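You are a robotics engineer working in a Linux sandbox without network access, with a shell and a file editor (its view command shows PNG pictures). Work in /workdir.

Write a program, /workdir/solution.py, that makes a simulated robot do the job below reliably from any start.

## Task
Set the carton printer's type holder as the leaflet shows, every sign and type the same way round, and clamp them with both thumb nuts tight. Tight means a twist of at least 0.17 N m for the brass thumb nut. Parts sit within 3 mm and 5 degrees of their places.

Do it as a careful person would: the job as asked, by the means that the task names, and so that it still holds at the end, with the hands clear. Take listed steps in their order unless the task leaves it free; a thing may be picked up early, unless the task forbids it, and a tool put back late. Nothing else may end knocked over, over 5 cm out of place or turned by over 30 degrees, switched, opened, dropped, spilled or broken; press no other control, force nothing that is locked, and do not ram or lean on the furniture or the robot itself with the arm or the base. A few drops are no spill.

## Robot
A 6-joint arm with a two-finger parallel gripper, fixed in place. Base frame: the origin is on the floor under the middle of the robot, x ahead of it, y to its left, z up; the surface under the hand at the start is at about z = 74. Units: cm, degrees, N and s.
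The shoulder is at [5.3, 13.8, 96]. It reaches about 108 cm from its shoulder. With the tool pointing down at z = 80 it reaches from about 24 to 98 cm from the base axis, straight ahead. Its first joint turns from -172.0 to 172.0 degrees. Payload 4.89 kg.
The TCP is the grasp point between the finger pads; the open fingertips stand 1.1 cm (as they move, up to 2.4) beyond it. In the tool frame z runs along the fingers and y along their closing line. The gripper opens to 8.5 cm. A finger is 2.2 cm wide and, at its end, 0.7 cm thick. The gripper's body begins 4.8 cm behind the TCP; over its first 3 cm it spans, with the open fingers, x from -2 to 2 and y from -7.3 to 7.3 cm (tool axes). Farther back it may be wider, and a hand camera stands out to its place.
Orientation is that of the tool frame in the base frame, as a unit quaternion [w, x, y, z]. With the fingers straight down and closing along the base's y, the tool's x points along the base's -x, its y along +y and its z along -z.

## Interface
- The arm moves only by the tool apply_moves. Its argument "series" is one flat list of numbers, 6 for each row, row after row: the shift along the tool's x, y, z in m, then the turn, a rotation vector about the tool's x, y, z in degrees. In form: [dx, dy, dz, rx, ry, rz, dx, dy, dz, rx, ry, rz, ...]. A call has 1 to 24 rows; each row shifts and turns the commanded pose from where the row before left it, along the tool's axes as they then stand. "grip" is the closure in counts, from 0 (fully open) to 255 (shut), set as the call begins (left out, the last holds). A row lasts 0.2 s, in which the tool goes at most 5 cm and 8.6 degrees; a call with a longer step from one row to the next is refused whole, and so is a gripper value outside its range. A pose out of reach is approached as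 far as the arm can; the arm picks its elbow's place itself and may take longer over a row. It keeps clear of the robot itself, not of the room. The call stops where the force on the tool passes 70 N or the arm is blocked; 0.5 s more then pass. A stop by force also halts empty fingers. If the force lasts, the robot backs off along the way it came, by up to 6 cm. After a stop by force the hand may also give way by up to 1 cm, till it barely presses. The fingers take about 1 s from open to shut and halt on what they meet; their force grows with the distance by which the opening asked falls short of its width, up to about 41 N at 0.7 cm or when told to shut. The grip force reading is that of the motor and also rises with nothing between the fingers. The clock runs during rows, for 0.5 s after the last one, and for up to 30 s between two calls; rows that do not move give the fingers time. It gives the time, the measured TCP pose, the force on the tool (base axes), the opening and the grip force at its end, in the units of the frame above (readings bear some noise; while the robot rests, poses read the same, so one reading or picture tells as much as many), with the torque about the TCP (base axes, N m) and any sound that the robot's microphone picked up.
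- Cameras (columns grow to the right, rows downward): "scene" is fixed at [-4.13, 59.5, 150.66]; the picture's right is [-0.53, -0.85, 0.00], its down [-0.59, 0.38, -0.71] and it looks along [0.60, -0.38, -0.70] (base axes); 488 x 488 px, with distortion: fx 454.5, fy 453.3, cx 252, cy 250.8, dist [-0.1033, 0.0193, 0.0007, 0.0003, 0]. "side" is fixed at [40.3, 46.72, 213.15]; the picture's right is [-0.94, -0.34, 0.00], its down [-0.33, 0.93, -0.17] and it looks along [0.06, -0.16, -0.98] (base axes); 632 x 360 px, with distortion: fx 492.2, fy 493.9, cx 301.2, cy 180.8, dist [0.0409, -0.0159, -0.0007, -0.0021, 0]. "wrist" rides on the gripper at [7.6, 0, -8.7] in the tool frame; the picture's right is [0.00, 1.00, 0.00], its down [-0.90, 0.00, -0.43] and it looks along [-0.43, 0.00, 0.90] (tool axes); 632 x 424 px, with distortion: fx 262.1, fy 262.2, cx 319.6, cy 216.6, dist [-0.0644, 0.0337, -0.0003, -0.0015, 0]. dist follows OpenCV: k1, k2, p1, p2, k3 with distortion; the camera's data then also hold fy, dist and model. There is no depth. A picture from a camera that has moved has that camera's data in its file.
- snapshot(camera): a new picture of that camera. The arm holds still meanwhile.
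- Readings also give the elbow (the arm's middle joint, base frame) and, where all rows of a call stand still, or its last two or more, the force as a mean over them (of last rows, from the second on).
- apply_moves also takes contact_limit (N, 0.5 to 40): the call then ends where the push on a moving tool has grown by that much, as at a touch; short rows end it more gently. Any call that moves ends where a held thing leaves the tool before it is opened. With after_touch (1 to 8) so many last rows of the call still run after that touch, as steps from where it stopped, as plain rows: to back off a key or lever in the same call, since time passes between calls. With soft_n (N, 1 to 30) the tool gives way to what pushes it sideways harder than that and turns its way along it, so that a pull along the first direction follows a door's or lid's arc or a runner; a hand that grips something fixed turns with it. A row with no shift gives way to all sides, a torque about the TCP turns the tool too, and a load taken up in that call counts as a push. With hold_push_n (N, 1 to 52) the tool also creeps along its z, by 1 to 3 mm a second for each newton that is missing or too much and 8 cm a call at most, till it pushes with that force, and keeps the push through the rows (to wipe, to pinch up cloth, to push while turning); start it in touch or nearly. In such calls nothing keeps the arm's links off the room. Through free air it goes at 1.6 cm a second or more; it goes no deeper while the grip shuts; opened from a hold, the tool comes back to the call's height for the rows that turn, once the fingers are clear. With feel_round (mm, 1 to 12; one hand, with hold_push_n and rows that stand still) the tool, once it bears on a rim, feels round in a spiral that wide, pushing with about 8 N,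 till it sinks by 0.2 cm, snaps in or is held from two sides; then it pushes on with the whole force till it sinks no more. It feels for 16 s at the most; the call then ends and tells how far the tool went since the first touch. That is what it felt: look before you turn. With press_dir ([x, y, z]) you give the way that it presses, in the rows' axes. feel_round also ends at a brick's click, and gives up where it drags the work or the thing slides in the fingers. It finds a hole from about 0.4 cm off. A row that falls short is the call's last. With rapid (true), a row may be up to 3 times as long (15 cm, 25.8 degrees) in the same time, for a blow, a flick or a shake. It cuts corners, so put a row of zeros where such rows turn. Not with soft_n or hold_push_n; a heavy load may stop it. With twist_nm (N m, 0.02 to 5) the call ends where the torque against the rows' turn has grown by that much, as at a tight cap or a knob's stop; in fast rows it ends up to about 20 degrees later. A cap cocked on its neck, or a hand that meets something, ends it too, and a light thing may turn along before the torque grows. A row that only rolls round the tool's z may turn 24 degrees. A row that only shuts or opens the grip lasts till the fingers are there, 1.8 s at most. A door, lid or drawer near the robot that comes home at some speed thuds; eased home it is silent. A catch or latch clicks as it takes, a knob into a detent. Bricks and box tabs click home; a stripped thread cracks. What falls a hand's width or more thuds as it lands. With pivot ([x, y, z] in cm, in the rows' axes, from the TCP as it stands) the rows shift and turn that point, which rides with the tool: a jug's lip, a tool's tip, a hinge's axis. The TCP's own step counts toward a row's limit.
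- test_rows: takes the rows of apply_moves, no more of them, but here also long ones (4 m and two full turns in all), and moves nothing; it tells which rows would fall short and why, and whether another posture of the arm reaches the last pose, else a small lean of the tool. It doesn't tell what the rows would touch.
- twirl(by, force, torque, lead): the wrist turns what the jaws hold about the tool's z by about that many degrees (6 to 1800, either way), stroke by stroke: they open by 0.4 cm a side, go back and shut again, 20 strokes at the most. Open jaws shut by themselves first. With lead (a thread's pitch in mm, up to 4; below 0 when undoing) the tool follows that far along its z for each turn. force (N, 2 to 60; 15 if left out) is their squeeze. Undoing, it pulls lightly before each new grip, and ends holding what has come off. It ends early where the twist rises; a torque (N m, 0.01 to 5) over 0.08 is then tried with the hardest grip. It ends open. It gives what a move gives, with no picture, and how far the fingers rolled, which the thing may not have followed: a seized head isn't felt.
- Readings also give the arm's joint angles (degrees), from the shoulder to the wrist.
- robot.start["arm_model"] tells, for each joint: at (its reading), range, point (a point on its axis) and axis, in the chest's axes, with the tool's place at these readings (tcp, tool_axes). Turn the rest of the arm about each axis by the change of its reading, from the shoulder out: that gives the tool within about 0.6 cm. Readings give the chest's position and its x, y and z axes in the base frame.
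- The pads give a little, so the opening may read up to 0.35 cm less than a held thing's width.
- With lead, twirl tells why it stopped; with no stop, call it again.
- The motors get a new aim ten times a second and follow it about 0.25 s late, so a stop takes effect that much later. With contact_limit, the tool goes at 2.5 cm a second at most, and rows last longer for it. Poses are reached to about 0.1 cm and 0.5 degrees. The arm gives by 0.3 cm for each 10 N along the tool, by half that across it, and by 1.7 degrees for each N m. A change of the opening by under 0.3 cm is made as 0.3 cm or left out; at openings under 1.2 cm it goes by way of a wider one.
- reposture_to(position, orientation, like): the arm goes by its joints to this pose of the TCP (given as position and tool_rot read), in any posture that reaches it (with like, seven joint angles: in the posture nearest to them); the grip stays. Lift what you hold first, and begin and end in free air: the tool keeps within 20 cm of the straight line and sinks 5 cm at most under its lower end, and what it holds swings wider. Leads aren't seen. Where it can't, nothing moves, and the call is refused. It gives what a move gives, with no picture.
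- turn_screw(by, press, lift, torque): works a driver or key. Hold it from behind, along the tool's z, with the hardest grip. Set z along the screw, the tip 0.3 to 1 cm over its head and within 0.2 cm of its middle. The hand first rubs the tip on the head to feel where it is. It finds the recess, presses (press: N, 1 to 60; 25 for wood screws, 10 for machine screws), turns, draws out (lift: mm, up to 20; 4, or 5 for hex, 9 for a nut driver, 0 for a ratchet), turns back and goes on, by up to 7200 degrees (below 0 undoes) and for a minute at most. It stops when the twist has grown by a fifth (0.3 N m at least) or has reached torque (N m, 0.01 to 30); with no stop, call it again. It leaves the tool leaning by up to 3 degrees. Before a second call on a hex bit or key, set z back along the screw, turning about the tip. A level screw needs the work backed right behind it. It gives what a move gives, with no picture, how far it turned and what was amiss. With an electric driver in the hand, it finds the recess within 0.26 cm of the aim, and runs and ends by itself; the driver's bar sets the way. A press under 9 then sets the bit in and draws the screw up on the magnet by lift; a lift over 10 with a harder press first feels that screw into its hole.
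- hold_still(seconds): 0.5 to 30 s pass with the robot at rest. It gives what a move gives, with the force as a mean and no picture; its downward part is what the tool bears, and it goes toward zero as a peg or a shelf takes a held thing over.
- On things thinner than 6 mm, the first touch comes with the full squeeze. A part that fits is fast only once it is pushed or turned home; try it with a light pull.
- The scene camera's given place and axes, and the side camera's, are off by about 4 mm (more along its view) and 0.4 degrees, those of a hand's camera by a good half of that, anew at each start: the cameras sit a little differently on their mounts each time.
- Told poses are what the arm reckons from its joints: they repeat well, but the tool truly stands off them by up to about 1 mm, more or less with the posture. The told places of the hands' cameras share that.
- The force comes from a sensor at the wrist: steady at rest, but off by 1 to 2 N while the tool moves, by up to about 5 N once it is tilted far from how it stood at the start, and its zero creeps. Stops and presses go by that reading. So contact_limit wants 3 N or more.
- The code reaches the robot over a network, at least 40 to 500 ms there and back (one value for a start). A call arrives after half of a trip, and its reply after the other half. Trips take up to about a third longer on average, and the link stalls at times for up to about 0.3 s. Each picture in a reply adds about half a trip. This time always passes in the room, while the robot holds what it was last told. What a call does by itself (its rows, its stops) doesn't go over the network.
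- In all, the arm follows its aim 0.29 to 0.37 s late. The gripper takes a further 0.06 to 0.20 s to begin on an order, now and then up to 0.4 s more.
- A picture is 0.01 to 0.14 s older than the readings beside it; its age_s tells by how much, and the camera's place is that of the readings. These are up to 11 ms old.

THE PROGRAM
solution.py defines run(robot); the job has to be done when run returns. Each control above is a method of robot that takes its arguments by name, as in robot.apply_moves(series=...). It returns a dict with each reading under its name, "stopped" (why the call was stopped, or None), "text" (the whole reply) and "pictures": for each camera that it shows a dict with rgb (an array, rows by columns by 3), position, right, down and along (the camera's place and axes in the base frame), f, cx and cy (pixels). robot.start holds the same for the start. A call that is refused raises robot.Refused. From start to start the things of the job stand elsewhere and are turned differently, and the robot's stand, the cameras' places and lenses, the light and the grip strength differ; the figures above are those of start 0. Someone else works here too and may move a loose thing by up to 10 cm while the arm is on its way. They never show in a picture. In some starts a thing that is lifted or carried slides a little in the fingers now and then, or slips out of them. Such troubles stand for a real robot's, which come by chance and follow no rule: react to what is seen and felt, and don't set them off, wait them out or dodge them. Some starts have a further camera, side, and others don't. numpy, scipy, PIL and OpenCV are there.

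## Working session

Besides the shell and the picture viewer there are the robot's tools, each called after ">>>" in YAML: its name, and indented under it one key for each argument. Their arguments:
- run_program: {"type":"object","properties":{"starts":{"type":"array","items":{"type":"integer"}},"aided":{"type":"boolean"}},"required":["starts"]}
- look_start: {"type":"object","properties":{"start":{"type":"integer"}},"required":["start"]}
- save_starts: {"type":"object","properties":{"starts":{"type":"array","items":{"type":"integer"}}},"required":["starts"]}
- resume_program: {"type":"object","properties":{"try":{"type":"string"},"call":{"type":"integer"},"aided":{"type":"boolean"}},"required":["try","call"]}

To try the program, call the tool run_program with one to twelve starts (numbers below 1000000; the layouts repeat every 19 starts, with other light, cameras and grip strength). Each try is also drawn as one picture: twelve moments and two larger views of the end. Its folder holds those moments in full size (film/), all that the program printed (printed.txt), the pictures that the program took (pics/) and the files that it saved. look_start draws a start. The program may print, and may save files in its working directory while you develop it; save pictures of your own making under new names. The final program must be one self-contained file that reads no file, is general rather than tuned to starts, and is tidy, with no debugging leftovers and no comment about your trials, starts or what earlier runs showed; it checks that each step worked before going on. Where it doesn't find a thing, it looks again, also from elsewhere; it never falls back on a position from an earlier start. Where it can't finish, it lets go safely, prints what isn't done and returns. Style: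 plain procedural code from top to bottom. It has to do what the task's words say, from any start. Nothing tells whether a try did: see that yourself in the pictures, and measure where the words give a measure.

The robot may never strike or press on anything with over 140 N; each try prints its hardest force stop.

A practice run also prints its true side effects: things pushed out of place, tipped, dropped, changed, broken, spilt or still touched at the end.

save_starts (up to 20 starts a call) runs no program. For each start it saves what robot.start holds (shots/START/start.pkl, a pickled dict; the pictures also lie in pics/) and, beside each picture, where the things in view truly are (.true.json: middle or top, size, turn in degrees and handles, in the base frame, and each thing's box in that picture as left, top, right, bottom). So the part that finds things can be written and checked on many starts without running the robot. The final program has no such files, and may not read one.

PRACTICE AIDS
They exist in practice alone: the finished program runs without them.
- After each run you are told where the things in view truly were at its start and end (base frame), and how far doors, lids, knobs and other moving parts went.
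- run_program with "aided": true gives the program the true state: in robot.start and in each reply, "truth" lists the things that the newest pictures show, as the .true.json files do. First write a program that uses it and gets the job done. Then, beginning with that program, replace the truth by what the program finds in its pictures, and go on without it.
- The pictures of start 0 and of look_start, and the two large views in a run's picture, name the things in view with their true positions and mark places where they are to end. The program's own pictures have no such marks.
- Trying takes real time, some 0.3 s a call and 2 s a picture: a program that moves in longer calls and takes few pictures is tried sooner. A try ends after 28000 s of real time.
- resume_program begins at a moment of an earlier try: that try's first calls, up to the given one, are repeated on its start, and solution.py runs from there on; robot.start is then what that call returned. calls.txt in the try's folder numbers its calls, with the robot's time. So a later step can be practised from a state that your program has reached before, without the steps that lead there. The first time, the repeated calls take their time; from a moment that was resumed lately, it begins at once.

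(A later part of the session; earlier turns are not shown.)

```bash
        light = np.log(colours[..., :2].sum(-1) + 12)
        central = np.linalg.norm(grid - top, axis=-1) < 0.45
        hole = grid[central][cv2.GaussianBlur(light, None, 4)[central].argmin()]
        dents = cv2.morphologyEx(light, cv2.MORPH_BLACKHAT, cv2.getStructuringElement(cv2.MORPH_ELLIPSE, (9, 9)))
        if valid[central].all():
            depths.append(dents[np.abs(np.linalg.norm(grid - hole, axis=-1) - 0.72) < 0.12].mean())
    return bool(depths) and np.median(depths) > 0.04


def resting_turn(name, turn, middle, views):
    """The exact turn in which a part rests, if it is near one; outlines say little on a nut's lean or the bar's roll."""
    yaw, pitch, roll = Rotation.from_matrix(turn).as_euler("ZYX", degrees=True)
    if name in NUTS and abs(turn[2, 2]) > 0.85:
        pitch, roll = 0, 180 * upside_down(views, middle)
    elif name == "bar":
        pitch *= abs(pitch) > 1.5
        roll = 0 if abs(roll) < 25 else 132 * np.sign(roll) if abs(roll) > 100 else roll
    elif turn[2, 2] > 0.99:
        pitch = roll = 0
    else:
        return turn
    return Rotation.from_euler("ZYX", (yaw, pitch, roll), degrees=True).as_matrix()


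def locate(name, views, things, middle):
    """The pose in which a part best explains what the pictures show besides the known things, and its rating.
    Many random poses are improved step by step; halfway, the best are also tried turned on to their other sides."""
    rng = np.random.default_rng(0)
    sights, ground = [evidence(view, things) for view in views], ground_map(things, middle)
    fine = 0.14 if name in NUTS else 0.4 if name == "bar" else 0.28
    reach = np.abs(skin(name, fine).points).max(0)
    levers, stretch = np.hypot(np.roll(reach, 1), np.roll(reach, -1)), (4 if name == "bar" else 1, 1, 1)
    sides = Rotation.create_group("O").as_matrix()
    rolls = Rotation.from_rotvec(np.kron(np.arange(15, 360, 15)[:, None], np.eye(3)), degrees=True).as_matrix()

    def rated(turns, places, spacing):
        turns, places = turns.reshape(-1, 3, 3), places.reshape(-1, 3)
        lots = [rate(skin(name, spacing), turns[first:first + 200], places[first:first + 200], ground, middle, sights)
                for first in range(0, len(turns), 200)]
        return (turns, *map(np.concatenate, zip(*lots)))

    def improved(turns, places, ratings, schedule):
        for keep, stride in schedule:
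            best = np.argsort(-ratings)[:keep]
            jolts = rng.normal(0, stride, (keep, max(12, 900 // keep), 6))
            jolts *= rng.random(jolts.shape) < 0.6
            jolts[:, 0] = 0
            swings = Rotation.from_rotvec((jolts[..., 3:] / levers).reshape(-1, 3)).as_matrix().reshape(keep, -1, 3, 3)
            places = places[best, None] + np.einsum("nij,nmj->nmi", turns[best], jolts[..., :3] * stretch)
            places[:, 1::3, 2] = TABLE
            turns, places, ratings = rated(turns[best, None] @ swings, places, fine if keep < 50 else 2.5 * fine)
            best = np.arange(keep) * jolts.shape[1] + ratings.reshape(keep, -1).argmax(1)
            turns, places, ratings = turns[best], places[best], ratings[best]
        order = np.argsort(-ratings)
        return turns[order], places[order], ratings[order]

    places = rng.choice(likely_places(name, sights, middle)[0][:800 if name == "bar" else 200], 12000)
    turns = Rotation.from_euler("z", rng.uniform(-np.pi, np.pi, (12000, 1))).as_matrix() @ rng.choice(sides, 12000)
    turns[::2] = Rotation.random(6000, rng).as_matrix()
    turns, places, _ = improved(*rated(turns, places, 2.5 * fine),
                                [(300, 0.6), (200, 0.5), (120, 0.4), (60, 0.4), (30, 0.3), (20, 0.25)])
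    turned = turns[:8, None] @ np.vstack([sides, rolls])
    turns, places, ratings = improved(*rated(turned, np.repeat(places[:8], turned.shape[1], 0), fine),
                                      [(200, 0.2), (100, 0.2), (40, 0.2), (20, 0.2), (10, 0.15), (6, 0.12),
                                       (4, 0.1), (3, 0.07), (2, 0.05), (2, 0.04)])
    frame = pose(places[0])
    frame[:3, :3] = resting_turn(name, turns[0], places[0], views)
    frame[2, 3] = min(places[0, 2] + 0.2, rated(frame[:3, :3], places[0] - (0, 0, 0.3), fine)[1][0, 2])
    return frame @ pose((0, 0, -top_of(name) / 2)), ratings[0]


E
cat > src/e_arm.py <<'E'
# ---------------------------------------------------------------- moving the arm

def tool_pose(position, heading, tilt=0.0, roll=0.0):
    """The fingers point down and the camera's side faces the heading. A tilt turns the hand about the closing line,
    at 25 so far that the camera looks straight down; a roll leans it towards one finger."""
    return pose(position, heading) @ nudge((0, 0, 0, 180 + roll, 0, 0)) @ nudge((0, 0, 0, 0, tilt, 0))


def told_pose(reply):
    frame = pose(reply["position"])
    frame[:3, :3] = Rotation.from_quat(np.roll(reply["tool_rot"], -1)).as_matrix()
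    return frame


def wrist_stop(job, place):
    """The heading at which the last joint meets its stop when the tool points down over a place."""
    x, y = place[:2] - job.shoulder[:2]
    return np.degrees(np.arctan2(y, x) - np.arcsin(min(1.0, 13.5 / np.hypot(x, y))))


def winding(job, tool):
    """The heading of the tool, counted so that no turn passes the last joint's stop, and the degrees left to that stop."""
    stop = wrist_stop(job, tool[:2, 3])
    turn = (yaw_of(tool) - stop) % 360
    return stop + turn, min(turn, 360 - turn) - 5


def overreach(job, tool):
    """By how much a pose lies farther out than the arm reaches with its elbow still a little bent."""
    x, y, z = tool[:3, 3] - 24.2 * tool[:3, 2] - job.shoulder
    return np.sqrt(max(0.0, x * x + y * y - 13.3 ** 2)) - 10.0 - np.sqrt(80.3 ** 2 - z * z)


def between(job, start, end, step=4.0):
    """Poses that lead straight from start to end, one row apart."""
    first, last = winding(job, start)[0], winding(job, end)[0]
    lean = pose((0, 0, 0), -first)[:3, :3] @ start[:3, :3]
    swing = Rotation.from_matrix(lean.T @ pose((0, 0, 0), -last)[:3, :3] @ end[:3, :3]).as_rotvec(degrees=True)
    shift = end[:3, 3] - start[:3, 3]
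    count = int(max(np.linalg.norm(shift) / step, (abs(last - first) + np.linalg.norm(swing)) / 8.0)) + 1
    poses = []
    for part in np.arange(1, count + 1) / count:
        frame = pose(start[:3, 3] + part * shift, first + part * (last - first))
        frame[:3, :3] = frame[:3, :3] @ lean @ Rotation.from_rotvec(part * swing, degrees=True).as_matrix()
        poses.append(frame)
    return poses


def command(job, control, **arguments):
    """Calls one of the robot's controls, and keeps track of the tool and of what it holds."""
    try:
        reply = getattr(job.robot, control)(**arguments)
    except job.robot.Refused as refusal:
        job.aim = job.tool
        raise Setback(f"the robot refused a move: {refusal}") from None
    job.tool, job.gap = told_pose(reply), reply["finger_gap"]
    error = np.linalg.inv(job.aim) @ job.tool
    turn = Rotation.from_matrix(error[:3, :3]).as_rotvec(degrees=True)
    if reply["stopped"] or np.abs(error[:3, 3]).max() > 0.1 or np.abs(turn).max() > 0.5:
        job.aim = job.tool
    if job.held and (job.gap < 0.55 * job.held.width or "left the tool" in (reply["stopped"] or "")):
        name, job.held = job.held.name, None
        job.astray[name] = job.tool[:2, 3]
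        raise Setback(f"{name} slipped out of the fingers")
    return reply


def move(job, waypoints, step=4.0, **options):
    """Goes through the waypoints; returns why the arm stopped early, or None."""
    poses = [job.aim]
    for waypoint in waypoints:
        if not np.allclose(waypoint, poses[-1], atol=0.003):
            poses += between(job, poses[-1], waypoint, step) + [waypoint]
    for first in range(0, len(poses) - 1, 24):
        rows, previous = [], job.aim
        for frame in poses[first + 1:first + 25]:
            change = np.linalg.inv(previous) @ frame
            rows += [*(change[:3, 3] / 100), *Rotation.from_matrix(change[:3, :3]).as_rotvec(degrees=True)]
            previous = frame
        job.aim = previous
        stopped = command(job, "apply_moves", series=[float(value) for value in rows], **options)["stopped"]
        if stopped:
            return stopped
        if np.linalg.norm(job.tool[:3, 3] - previous[:3, 3]) > 0.4:
            return "the pose is out of reach"
    return None


def lower(job, height, step, limit):
    """Goes straight down to a height of the TCP; returns True if it met something on the way."""
    return move(job, [at_height(job.aim, height)], step, contact_limit=limit) is not None


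def set_fingers(job, gap):
    return command(job, "apply_moves", series=[0.0] * 6, grip=int(np.clip(round(255 * (1 - gap / 8.5)), 0, 255)))


def load_boxes(job, tool):
    return boxes_of(job.held.name, tool @ job.held.offset) if job.held else []


def obstacles(job, but=None):
    return [box for name, frame in job.things.items() if name != but for box in boxes_of(name, frame)]


def cruising(job, tool):
    """The pose, raised as far as it takes for hand and load to pass over everything but the leaflet.
    A load goes straight up; empty fingers go back the way they point."""
    highest = max([TABLE + POCKET_FLOOR + PIECE_TOP] + [filling([box])[:, 2].max() for box in obstacles(job, "leaflet")])
    lowest = filling(hand_boxes(tool, 0.0) + hand_boxes(tool, job.gap) + load_boxes(job, tool))[:, 2].min()
    way = np.array([0, 0, 1]) if job.held else tool[:3, 2] / tool[2, 2]
    return pose(way * max(0.0, highest + HEADROOM - lowest)) @ tool


def travel(job, target):
    """Rises, crosses to the target, round the leaflet if need be, and sinks to it. Loads are carried more slowly."""
    leaflet = job.things.get("leaflet")
    ends = [cruising(job, job.aim), cruising(job, target)]
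    routes = [ends]
    if leaflet is not None:
        for distance in (8, 14, 20):
            pulled = [pose(-leaflet[:3, 1] * max(0.0, local(leaflet, end[:3, 3])[1] + distance)) @ end for end in ends]
            routes.append([ends[0], *pulled, ends[1]])

    def room(route):
        tools = [tool for start, end in zip(route, route[1:]) for tool in between(job, start, end)]
        points = np.vstack([filling(hand_boxes(tool, job.gap) + load_boxes(job, tool)) for tool in tools])
        return min(1.5, clearance(points, boxes_of("leaflet", leaflet)))

    stopped = move(job, [*(max(routes, key=room) if len(routes) > 1 else ends), target], 2.0 if job.held else 4.0)
    if stopped:
        raise Setback(f"the arm was stopped on its way: {stopped}")


def rise(job):
    move(job, [cruising(job, job.aim)], 2.0)


E
python - <<'E'
import sys; sys.path.insert(0,'/workdir')
from ed import *
fn('f_look.py','look_down','''
def drawn_in(job, tool):
    """The pose, shifted as far as it takes to lie within reach and clear of the leaflet."""
    outward = tool[:2, 3] - job.shoulder[:2]
    distance = np.linalg.norm(outward)
    tool = pose((*outward / distance * (max(0.0, 30 - distance) - max(0.0, overreach(job, tool))), 0)) @ tool
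    leaflet = job.things.get("leaflet")
    while leaflet is not None and clearance(filling(hand_boxes(tool, 8.5)), boxes_of("leaflet", leaflet)) < 2:
        tool = pose(-leaflet[:3, 1]) @ tool
    return tool


def look_down(job, place, height, heading):
    """A picture from a height above a place on the table, or from as near to that as the arm gets."""
    for turn in (0, 60, -60):
        tool = tool_pose((0, 0, 0), heading + turn, 10)
        tool[:3, 3] = (*place[:2], TABLE + height) - tool[:3, :3] @ CAMERA_PLACE
        tool = drawn_in(job, tool)
        if winding(job, tool)[1] > 15:
            break
    travel(job, tool)
    return look(job)


def look_round(job, place, height):
    """Slanting pictures of a place from four sides, with the fingers spread out of the way."""
    set_fingers(job, 8.5)
    headings = wrist_stop(job, place) + np.array([45, 135, 225, 315])
    views = []
    for heading in headings if winding(job, job.aim)[0] < headings.mean() else headings[::-1]:
        tool = drawn_in(job, tool_pose((*place, TABLE + height), heading, -8) @ pose((3, 0, 0)))
        if winding(job, tool)[1] > 15:
            travel(job, tool)
            views.append(look(job))
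    return views
''')
sub('f_look.py','''        find_holder(job)
        raise Setback("the holder was not where it had been seen")''','''        raise Setback("the holder was not where it had been seen")''')
sub('f_look.py','''    raise Unfinished("the type holder was not found")''','''    raise Setback("the type holder was not found")''')
fn('f_look.py','spot','''
def seated_boxes(job, holder):
    """The room that the finished parts take, with the holder at a pose."""
    shift = holder @ np.linalg.inv(job.things["holder"])
    return [box for name in job.done for box in boxes_of(name, shift @ job.things[name])]


def refind_holder(job):
    """Looks from above whether the holder has been moved, and moves what is known of it and its contents along."""
    old = holder = job.things["holder"]
    for height in (41, 22):
        view = look_down(job, holder[:2, 3], height, yaw_of(holder) - 90)
        seen = spot_pieces(view, holder[:2, 3], 25, TABLE + POCKET_FLOOR)
        guesses = [seen[name] @ np.linalg.inv(pocket_pose(name)) for name in seen if name in job.done]
        fits = [fit(view, holder_edges(), guess, (0.4, 0.4, 0, 0, 0, 2), (5, 3, 2), seated_boxes(job, guess))
                for guess in [holder, *guesses, *spot_holder(view, holder[:2, 3], 25)]]
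        holder, share = max(fits, key=lambda pair: pair[1])
    if share > 0.5 and (apart(holder, old) > 0.2 or abs(wrap(yaw_of(holder) - yaw_of(old))) > 0.8):
        for name in ["holder", *job.done]:
            job.things[name] = holder @ np.linalg.inv(old) @ job.things[name]


def spot(job, view, middle, radius):
    """The parts that the picture shows standing on the table. A nut is taken for the one that was nearest."""
    def distance(nut, name):
        return apart(nut, job.things[name]) if name in job.things else 4.0

    seen = {**spot_pieces(view, middle, radius, TABLE), **spot_bar(view, middle, radius)}
    for nut in sorted(spot_nuts(view, middle, radius), key=lambda nut: min(distance(nut, name) for name in NUTS)):
        for name in sorted(set(NUTS) - set(seen), key=lambda name: (distance(nut, name), name))[:1]:
            seen[name] = nut
    return seen
''')
fn('f_look.py','take_stock','''
def take_stock(job, view, middle, radius):
    """Notes where the things that stand on the table are, and returns their names."""
    seen = {name: frame for name, frame in spot(job, view, middle, radius).items()
            if name not in job.done | job.awry and (np.abs(local(job.things["holder"], frame[:3, 3])[:2]) > PLATE).any()}
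    job.things.update(seen)
    job.ground += [frame[:2, 3] for frame in seen.values()]
    return set(seen)
''')
fn('f_look.py','survey','''
def overviews(job, places, turn=-90):
    """Pictures from high over places in the holder's frame, one by one, each with its place; stock is taken of each."""
    holder = job.things["holder"]
    for x, y in places:
        place = apply(holder, (x, y, 0))[:2]
        view = look_down(job, place, 39, yaw_of(holder) + turn)
        take_stock(job, view, place, 36)
        yield view, place


def survey(job):
    """Looks over the table round the holder until all parts are known."""
    for _ in overviews(job, NEAR_PLACES):
        if all(name in job.things for name in [*PARTS, "T"]):
            return
''')
fn('f_look.py','height_of','')
fn('f_look.py','relocate','''
def relocate(job, name, place):
    """Looks from all sides for a part near a place. It is awry unless the pictures agree that it stands on the table."""
    job.awry.discard(name)
    for last in (False, True):
        job.things.pop(name, None)
        views = look_round(job, place, 20 if name == "bar" else 14)
        sightings = [job.things[name] for view in views if name in take_stock(job, view, place, 16)]
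        agreed = len(sightings) > 1 and max(apart(sighting, sightings[-1]) for sighting in sightings) < 0.45
        if agreed and not (name in NUTS and upside_down(views, middle_of(name, sightings[-1]))):
            return
        job.things.pop(name, None)
        frame, rating = locate(name, views, job.things, place)
        place, before = middle_of(name, frame)[:2], place
        if rating < 0.1:
            return
        if rating > 0.2 and (last or np.linalg.norm(place - before) < 4):
            job.things[name] = frame
            job.awry.add(name)
            return
''')
fn('f_look.py','search','''
def search(job, name):
    """Looks all over the table for a part, and then closely where the pictures show something like it."""
    for turn in (-90, 180):
        hints = []
        for view, place in overviews(job, NEAR_PLACES + FAR_PLACES, turn):
            if name in job.things:
                relocate(job, name, job.things[name][:2, 3])
            if name in job.things:
                return
            places, votes = likely_places(name, [evidence(view, job.things)], place)
            hints.append((votes[0], places[0, :2]))
        for _, place in sorted(hints, key=lambda hint: -hint[0])[:3]:
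            relocate(job, name, place)
            if name in job.things:
                return
    raise Unfinished(f"{name} was not found")
''')
sub('f_look.py','''job.things["holder"] @ pose((*POCKETS[name], POCKET_FLOOR))''','''job.things["holder"] @ pocket_pose(name)''')
sub('f_look.py','''load_boxes(job, view.tool) + [box for name in job.done for box in boxes_of(name, job.things[name])]''','''load_boxes(job, view.tool) + seated_boxes(job, holder)''')
sub('f_look.py','''    raise Setback("the holder is not where it was")''','''    job.astray["holder"] = holder[:2, 3]
    raise Setback("the holder is not where it was")''')
sub('b_shapes.py','''def pocket_outlines():''','''def pocket_pose(name):
    return pose((*POCKETS[name], POCKET_FLOOR))


def pocket_outlines():''')
sub('a_head.py','''# Heights over the holder's underside.''','''# Places in the holder's frame over which the table is looked at.
NEAR_PLACES = [(22, 4), (22, -18), (-22, -18), (-22, 4)]
FAR_PLACES = [(-45, 15), (-45, -15), (0, -28), (0, 3), (45, -15), (45, 15)]

# Heights over the holder's underside.''')
sub('d_spot.py','def spot_bar(view, middle, radius, base):','def spot_bar(view, middle, radius):')
sub('d_spot.py','base + BAR_FLAT, radius, 2.5','TABLE + BAR_FLAT, radius, 2.5')
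sub('d_spot.py','bar_edges(), at_height(frame, base),','bar_edges(), frame,')
sub('d_spot.py','def spot_nuts(view, middle, radius, base):','def spot_nuts(view, middle, radius):')
sub('d_spot.py','base + 1.0, radius, 6.0','TABLE + 1.0, radius, 6.0')
sub('d_spot.py','nut_edges(), at_height(frame, base),','nut_edges(), frame,')
E
cat > src/g_handle.py <<'E'
# ---------------------------------------------------------------- picking up and putting down

def sides_to_grip(name):
    """The sides by which a part can be gripped, as turn, roll and width, each with the places for the
    fingertips there, as shift across the fingers, height over the part's underside and drawback."""
    if name in NUTS:
        tips = [(shift, height, 0.3 * abs(shift) + 0.5 * abs(height - 0.4))
                for shift in (0.0, -0.45, 0.45) for height in (0.4, 0.7, 0.05, -0.3)]
        return [(turn, 0, 2 * NUT_RADIUS, tips) for turn in range(0, 360, 20)]
    if name == "bar":
        rib, edge, back = [(2.0, BAR_FLAT + 0.2, 0.0)], [(0.0, 0.95, 0.0)], [(0.0, -0.2, 0.0)]
        return [(turn, *side) for turn in (0, 180)
                for side in ((0, 0.6, rib), (90, BAR_FLAT, edge), (-90, BAR_FLAT, edge), (180, 2.6, back))]
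    x, y = half_body(name)
    return [(turn, 0, 2 * across, [(shift, height, 0.2 * abs(shift) + 0.3 * (height - 1.2))
                                   for shift in (0.0, -0.4 * along, 0.4 * along) for height in (1.2, 1.8)])
            for turn, across, along in ((0, y, x), (180, y, x), (90, x, y), (270, x, y))]


def grips_on(job, name):
    """The grips on a part that the arm can take. The hand leans only for what lies awry or too far away.
    A direct grip lets the part go straight into the holder."""
    frame, awry = job.things[name], name in job.awry
    far = overreach(job, tool_pose((*frame[:2, 3], HOVER), 0)) > -2
    axis = pose((0, 0, BAR_FLAT / 2))
    for (turn, roll, width, tips), tilt in product(sides_to_grip(name), range(-180, 180, 15) if awry or far else [0]):
        side = frame @ axis @ pose((0, 0, 0), turn) @ nudge((0, 0, 0, roll, 0, 0)) @ np.linalg.inv(axis)
        way = tool_pose((0, 0, 0), 0, tilt)
        hand = side @ way
        lean = np.degrees(np.arccos(np.clip(-hand[2, 2], -1, 1)))
        if lean > 50 or hand[2, 0] < -0.6 or winding(job, hand)[1] < 12 + 0.6 * lean:
            continue
        from_below = abs(tilt) > 90
        width += 0.8 * (from_below and name in PIECES and turn % 180 == 0)
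        left_over = abs(tilt - np.clip(tilt, *TILT_RANGE)) + abs(roll - np.clip(roll, *ROLL_RANGE))
        for (shift, height, drawback), spare in product(tips, (2.2, 1.6, 0.8) if awry else (1.6, 0.8)):
            pads = height + 0.8 * abs(way[2, 2]) + 1.1 * abs(way[2, 0])
            tool = side @ pose((shift, 0, top_of(name) - pads if from_below else pads)) @ way
            tool = tool @ pose((0, 0, 0.8 - fingertips(width)))
            direct = not (awry or tilt or name in PIECES and turn % 180 or name in NUTS and shift)
            drawback += 0.2 * (2.2 - spare) + 0.008 * lean + 0.004 * min(abs(tilt), 45) + 0.02 * left_over - 0.6 * direct
            if overreach(job, at_height(tool, max(tool[2, 3], HOVER))) < 0:
                yield SimpleNamespace(name=name, tool=tool, width=width, opening=width + spare, tilt=tilt, roll=roll,
                                      direct=direct, drawback=drawback)


def best_grip(job, names):
    """Of all grips on the named parts, the one with room for the hand, few drawbacks and a short way.
    Those like one that has been tried in vain come later."""
    def cost(grip):
        turn = abs(winding(job, grip.tool)[0] - winding(job, job.aim)[0])
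        alike = sum(np.allclose(grip.tool[:3, :3], tool[:3, :3], atol=0.3) and apart(grip.tool, tool) < 1.5
                    for tool in job.tried)
        return grip.drawback + 0.002 * apart(grip.tool, job.aim) + 0.0004 * turn + 0.5 * alike

    best, least = None, np.inf
    for grip in sorted((grip for name in names for grip in grips_on(job, name)), key=cost):
        if cost(grip) >= least:
            break
        points = filling(hand_boxes(grip.tool, grip.opening) + hand_boxes(grip.tool, grip.width)[:2])
        if points[:, 2].min() > TABLE + 0.2:
            room = clearance(points, obstacles(job, grip.name))
            total = cost(grip) + max(0.0, 0.6 - room) + 6 * max(0.0, 0.15 - room)
            if total < least:
                best, least = grip, total
    if best is None:
        raise Unfinished(f"out of reach: {', '.join(names)}")
    return best


def approach(job, names):
    """Hovers over one of the named parts till a fresh picture confirms the grip on it."""
    fresh = set()
    for _ in range(6):
        grip = best_grip(job, names)
        if grip.name in fresh and apart(grip.tool, job.aim) < 3 and abs(wrap(yaw_of(grip.tool) - yaw_of(job.aim))) < 25:
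            return grip
        if abs(job.gap - grip.opening) > 0.3:
            set_fingers(job, grip.opening)
        place = job.things[grip.name][:2, 3]
        travel(job, at_height(grip.tool, HOVER))
        fresh = take_stock(job, look(job), place, 14)
        if grip.name not in fresh:
            job.astray[grip.name] = place
            job.tried.append(grip.tool)
            raise Setback(f"{grip.name} is not where it was")
    raise Setback("no steady sight of the next part")


def grasp(job, grip):
    frame, leeway = job.things[grip.name], 0.8 if grip.name in job.awry else 0.2
    if abs(job.gap - grip.opening) > 0.3:
        set_fingers(job, grip.opening)
    job.astray[grip.name] = middle_of(grip.name, frame)[:2]
    job.tried.append(grip.tool)
    travel(job, cruising(job, grip.tool))
    stopped = move(job, [grip.tool], 0.5, contact_limit=6)
    shortfall = local(grip.tool, job.tool[:3, 3]) * (1, 0, 1)
    if stopped and shortfall[2] < -leeway:
        raise Setback(f"the fingers met something on their way down to {grip.name}")
    set_fingers(job, 0.0)
    if abs(job.gap - grip.width) > leeway + 0.1 or job.gap < 0.3:
        set_fingers(job, max(grip.opening, job.gap + 0.8))
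        raise Setback(f"the fingers did not close on {grip.name} as they should")
    del job.things[grip.name], job.astray[grip.name]
    job.awry.discard(grip.name)
    job.held = SimpleNamespace(name=grip.name, width=job.gap, tilt=grip.tilt, roll=grip.roll,
                               offset=np.linalg.inv(grip.tool @ pose(shortfall)) @ frame)


def pick(job, names):
    """Lifts one of the named parts that is not done yet, held so that it can go straight into the holder."""
    names = [name for name in names if name not in job.done]
    grip = approach(job, names)
    grasp(job, grip)
    if not grip.direct:
        raise Setback(f"{grip.name} lay awkwardly and is taken afresh from a free place")
    if grip.name in NUTS:
        job.held.offset[:3, :3] = tool_pose((0, 0, 0), 0)[:3, :3]
    measure_load(job, look(job), (1, 0, 0))
    rise(job)


def measure_load(job, view, way):
    """Finds where the held part sits between the fingers. One picture can't tell the two ways along the pads apart, so
    the level one is measured while the part stands on the table, and the upright one, in which it may slide, later."""
    name = job.held.name
    edges = nut_edges() if name in NUTS else bar_edges() if name == "bar" else piece_edges(name)
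    play = (*(0.4 * np.abs(way) + (0, 0.05, 0)), 0, 0, 0.15)
    best = (None, 0.0)
    for slide in (0, 0.3, -0.3, 0.6, -0.6, 0.9, 1.2):
        sighting = fit(view, edges, view.tool @ job.held.offset @ pose(slide * np.array(way)), play, (6, 3, 2))
        best = max(best, sighting, key=lambda pair: pair[1])
        if best[1] > 0.8:
            break
    if best[1] < 0.55:
        raise Setback(f"{name} does not sit square in the fingers")
    job.held.offset = np.linalg.inv(view.tool) @ best[0]


def let_go(job, spare):
    """Opens and draws back. The part counts as astray till it has been checked."""
    held, job.held = job.held, None
    job.things[held.name] = job.tool @ held.offset
    job.astray[held.name] = middle_of(held.name, job.things[held.name])[:2]
    set_fingers(job, held.width + spare)
    rise(job)


def set_aside(job):
    """Puts the held part down on a free place, as nearly upright as the hand can lean.
    Only places between those where things have stood are sure to be on the table."""
    holder, held, boxes = job.things["holder"], job.held, obstacles(job)
    ground = cv2.convexHull(np.float32([holder[:2, 3], *job.ground]))
    lean = (np.clip(held.tilt, *TILT_RANGE), np.clip(held.roll, *ROLL_RANGE))
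    height = TABLE - filling(load_boxes(job, tool_pose((0, 0, 0), 0, *lean)))[:, 2].min()

    def merit(tool):
        hand = hand_boxes(tool, held.width + 2.0)
        room = min(4.0, clearance(filling(hand[:4] + load_boxes(job, tool)), boxes), 2 + clearance(filling(hand), boxes))
        inside = cv2.pointPolygonTest(ground, tuple(tool[:2, 3]), True)
        return (room + 3 * min(0.0, room - 1) + 0.5 * min(0.0, inside - 2) - 0.01 * apart(tool, job.aim)
                - max(0.0, overreach(job, tool_pose((*tool[:2, 3], HOVER), 0)) + 8))

    tools = [tool_pose(apply(holder, (x, y, height - TABLE)), yaw_of(holder) + turn, *lean)
             for x, y, turn in product(range(-30, 31, 3), range(-21, 4, 3), range(0, 360, 90))]
    travel(job, cruising(job, max((tool for tool in tools if winding(job, tool)[1] > 45), key=merit)))
    lower(job, height - 1.5, 0.3, 5)
    let_go(job, 2.0)


def line_up(job, place, height, turn):
    """Brings the held part over a place in the holder, its underside at a height, by pictures that show both."""
    holder = job.things["holder"]

    def aim():
        return holder @ pose((*place, height), turn) @ np.linalg.inv(job.held.offset)

    travel(job, cruising(job, aim()))
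    for _ in range(4):
        view = look(job)
        measure_load(job, view, (0, 0, -1))
        holder = follow_holder(job, view)
        error = np.linalg.inv(view.tool) @ aim()
        if np.abs(error[:2, 3]).max() < 0.07 and abs(error[2, 3]) < 0.25 and abs(yaw_of(error)) < 0.6:
            return
        job.aim = view.tool
        move(job, [at_height(aim(), max(job.aim[2, 3], aim()[2, 3]))])
        if lower(job, aim()[2, 3], 0.5, 5) and underside_height(job) > height + 0.2:
            raise Setback(f"{job.held.name} met something on its way down")


def underside_height(job):
    return (job.tool @ job.held.offset)[2, 3] - TABLE


def lower_load(job, height, step, limit):
    """Lowers the held part till its underside is at a height over the table or it meets something."""
    lower(job, job.tool[2, 3] + height - underside_height(job), step, limit)


def feel_in(job, push):
    command(job, "apply_moves", series=[0.0] * 24, hold_push_n=push, feel_round=3)
    job.aim = job.tool


E
cat > src/h_job.py <<'E'
# ---------------------------------------------------------------- the steps of the leaflet

def top_height(job, place, expected):
    """Feels with shut fingers how high something stands over the table at a place in the holder."""
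    holder = job.things["holder"]
    set_fingers(job, 0.0)
    tools = [tool_pose(apply(holder, (*place, 0)), yaw_of(holder) + turn) for turn in (0, 180)]
    travel(job, cruising(job, min(tools, key=lambda tool: abs(winding(job, tool)[0] - winding(job, job.aim)[0]))))
    lower(job, TABLE + expected - 0.4 + fingertips(0), 0.1, 6)
    height = job.tool[2, 3] - fingertips(0) - TABLE
    rise(job)
    return height


def stands_flat(job, name):
    return top_height(job, POCKETS[name], POCKET_FLOOR + PIECE_TOP) < POCKET_FLOOR + PIECE_TOP + 0.16


def tick_off(job, name):
    del job.astray[name]
    job.done.add(name)


def strike_off(job, names):
    for name in names:
        job.done.remove(name)
        job.astray[name] = job.things[name][:2, 3]
    if names:
        raise Setback(f"not properly seated: {', '.join(names)}")


def set_piece(job, names):
    """Sets one more of the named pieces into its pocket."""
    pick(job, names)
    name = job.held.name
    line_up(job, POCKETS[name], FRAME_TOP + 0.4, 0)
    lower_load(job, POCKET_FLOOR - 0.3, 0.1, 5)
    if underside_height(job) > POCKET_FLOOR + 0.12:
        feel_in(job, 8)
    if underside_height(job) > POCKET_FLOOR + 0.35:
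        raise Setback(f"{name} has not found its pocket")
    let_go(job, 0.8)
    move(job, [at_height(job.aim, HOVER + 1)])
    if not (in_pocket(job, name, look(job)) and stands_flat(job, name)):
        raise Setback(f"{name} has not gone home in its pocket")
    tick_off(job, name)


def unseated(job):
    """The pieces that no picture from above shows in their own pockets."""
    holder, names = job.things["holder"], list(POCKETS)
    for y in (0, -5):
        if names:
            view = look_down(job, apply(holder, (0, y, 0)), 26, yaw_of(holder) - 90)
            names = [name for name in names if not in_pocket(job, name, view)]
    return names


def set_bar(job):
    pick(job, ["bar"])
    middle = np.mean(STUDS, axis=0)
    turned = wrap(yaw_of(job.tool @ job.held.offset) - yaw_of(job.things["holder"]))
    line_up(job, middle, STUD_TOP + 0.5, 180 * (abs(turned) > 90))
    lower_load(job, BAR_SEAT + 0.6, 0.12, 6)
    if underside_height(job) > BAR_SEAT + 1.0:
        feel_in(job, 10)
    if underside_height(job) > BAR_SEAT + 1.0:
        raise Setback("the bar has not gone on to the studs")
    let_go(job, 0.7)
    seat = top_height(job, middle, BAR_SEAT + BAR_TOP) - BAR_TOP
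    job.things["bar"] = job.things["holder"] @ pose((*middle, seat))
    if seat > BAR_SEAT + 0.18:
        grasp(job, best_grip(job, ["bar"]))
        set_aside(job)
        strike_off(job, [name for name in POCKETS if not stands_flat(job, name)])
    if abs(seat - BAR_SEAT) > 0.18:
        raise Setback("the bar did not lie flat on the pieces' feet")
    tick_off(job, "bar")


def twist_withstood(job):
    """Turns the nut on in small steps with the hardest grip, past a whole facet of its rim, and reads the twist."""
    move(job, [tool_pose(job.tool[:3, 3], wrist_stop(job, job.tool[:2, 3]) + np.clip(
        winding(job, job.tool)[0] - wrist_stop(job, job.tool[:2, 3]), 70, 340))])
    zero = np.mean([set_fingers(job, 3.7)["ft_torque"][2] for _ in range(4)])
    set_fingers(job, 0.0)
    twists = [0.0, 0.0]
    while len(twists) < 24 and np.mean(twists[-2:]) < TWIST and job.gap > NUT_RADIUS:
        twists.append(command(job, "apply_moves", series=[0.0] * 5 + [1.8])["ft_torque"][2] - zero)
    set_fingers(job, 3.7)
    job.aim = job.tool
    return np.convolve(twists, (0.5, 0.5)).max()


def screw_down(job):
    """Spins the nut between the fingers down its stud; returns whether it has become tight."""
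    for strokes in range(5):
        stopped = command(job, "twirl", by=1800, lead=1.0, torque=TWIST)["stopped"]
        job.aim = job.tool
        if (stopped or strokes >= 2) and twist_withstood(job) > TIGHT:
            return True
    return False


def set_nut(job, stud):
    pick(job, NUTS)
    name = job.held.name
    line_up(job, stud, STUD_TOP + 0.4, 180 * (stud[0] > 0))
    lower_load(job, STUD_TOP - 0.6, 0.1, 5)
    feel_in(job, 8)
    if underside_height(job) > STUD_TOP - 0.25:
        raise Setback("the nut has not found the stud")
    job.held, job.things[name] = None, job.things["holder"] @ pose((*stud, BAR_SEAT + BAR_FLAT))
    job.astray[name] = job.things[name][:2, 3]
    if not screw_down(job):
        raise Setback("the nut has not become tight")
    rise(job)
    if top_height(job, stud, BAR_SEAT + BAR_FLAT + NUT_TOP) > BAR_SEAT + BAR_FLAT + NUT_TOP + 0.2:
        raise Setback("the nut has stuck before it reached the bar")
    tick_off(job, name)


def unscrew(job, name, stud):
    """Takes a nut off the stud on which it sits."""
    job.things[name] = job.things["holder"] @ pose((*stud, job.things[name][2, 3] - TABLE))
    job.awry.discard(name)
    grasp(job, best_grip(job, [name]))
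    held, job.held = job.held, None
    for _ in range(4):
        command(job, "twirl", by=-1800, lead=-1.0)
        job.aim = job.tool
        if job.gap < held.width + 0.3:
            job.held = held
            return
    job.astray[name] = job.tool[:2, 3]
    raise Setback("the nut has not come off its stud")


def put_right(job):
    """Moves one of the parts that lie awry to a free place, and so turns it more nearly upright."""
    grip = best_grip(job, sorted(job.awry))
    place = local(job.things["holder"], middle_of(grip.name, job.things[grip.name]))
    studs = [stud for stud in STUDS if np.linalg.norm(place[:2] - stud) < 0.6]
    if grip.name in NUTS and studs:
        unscrew(job, grip.name, studs[0])
    else:
        grasp(job, grip)
    set_aside(job)


def clear_hand(job):
    """Gets the hand empty and clear of everything."""
    rise(job)
    if job.held:
        set_aside(job)
    if job.astray:
        move(job, [at_height(job.aim, max(job.aim[2, 3], HOVER + 2))])


def find_everything(job):
    """Makes sure that the holder and all parts are known, looking afresh for what has gone astray."""
    if job.mount is None:
        find_holder(job)
        calibrate(job)
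        survey(job)
    if job.astray.pop("holder", None) is not None:
        refind_holder(job)
    while job.astray:
        relocate(job, *job.astray.popitem())
    for name in PARTS:
        if name not in job.things:
            search(job, name)


def next_step(job):
    clear_hand(job)
    find_everything(job)
    if job.awry:
        put_right(job)
    elif not job.done.issuperset(BLOCKS):
        set_piece(job, BLOCKS)
    elif not job.done.issuperset(TYPES):
        set_piece(job, TYPES)
    elif "bar" not in job.done:
        strike_off(job, unseated(job))
        set_bar(job)
    else:
        set_nut(job, STUDS[len(job.done.intersection(NUTS))])


def do_job(job):
    record = tries = 0
    while not job.done.issuperset(PARTS):
        try:
            next_step(job)
        except Setback as setback:
            print(setback)
        tries = 0 if len(job.done) > record else tries + 1
        record = max(record, len(job.done))
        if tries == TRIES:
            raise Unfinished(f"{TRIES} attempts in a row got no further")
    job.done.difference_update(unseated(job))


def run(robot):
    tool = told_pose(robot.start)
    job = SimpleNamespace(
        robot=robot, shoulder=np.add(robot.start["chest position"], robot.start["arm_model"]["point"][0]),
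        tool=tool, aim=tool, gap=robot.start["finger_gap"],  # as last read, and as last commanded
        mount=None,   # the camera's pose on the hand, once it is measured
        things={},    # the poses of what is known and not in the hand
        held=None,
        done=set(),
        astray={},    # where to look for things whose pose is in doubt
        awry=set(),   # parts that don't stand upright on the table
        ground=[],    # places where things have stood on the table
        tried=[])     # the tool's poses in the grips tried so far
    try:
        do_job(job)
    except (Setback, Unfinished) as reason:
        print(f"Stopping: {reason}")
        with suppress(Setback):
            clear_hand(job)
    undone = [name for name in PARTS if name not in job.done]
    print(f"Not done: {', '.join(undone)}" if undone else "The holder is set and clamped.")
E
python - <<'E'
import sys; sys.path.insert(0,'/workdir')
from ed import *
sub('a_head.py','from functools import lru_cache','from contextlib import suppress\nfrom functools import lru_cache')
sub('f_look.py','view.frame = view.tool @ job.mount','view.frame = view.tool @ (drawn_mount() if job.mount is None else job.mount)')
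E
./build.sh final && python -m pyflakes lib.py; awk 'length>125{print FILENAME": "FNR": "length}' src/[a-h]_*.py; wc -l lib.py
```

```text
1547 lib.py
python3.13: No module named pyflakes
```

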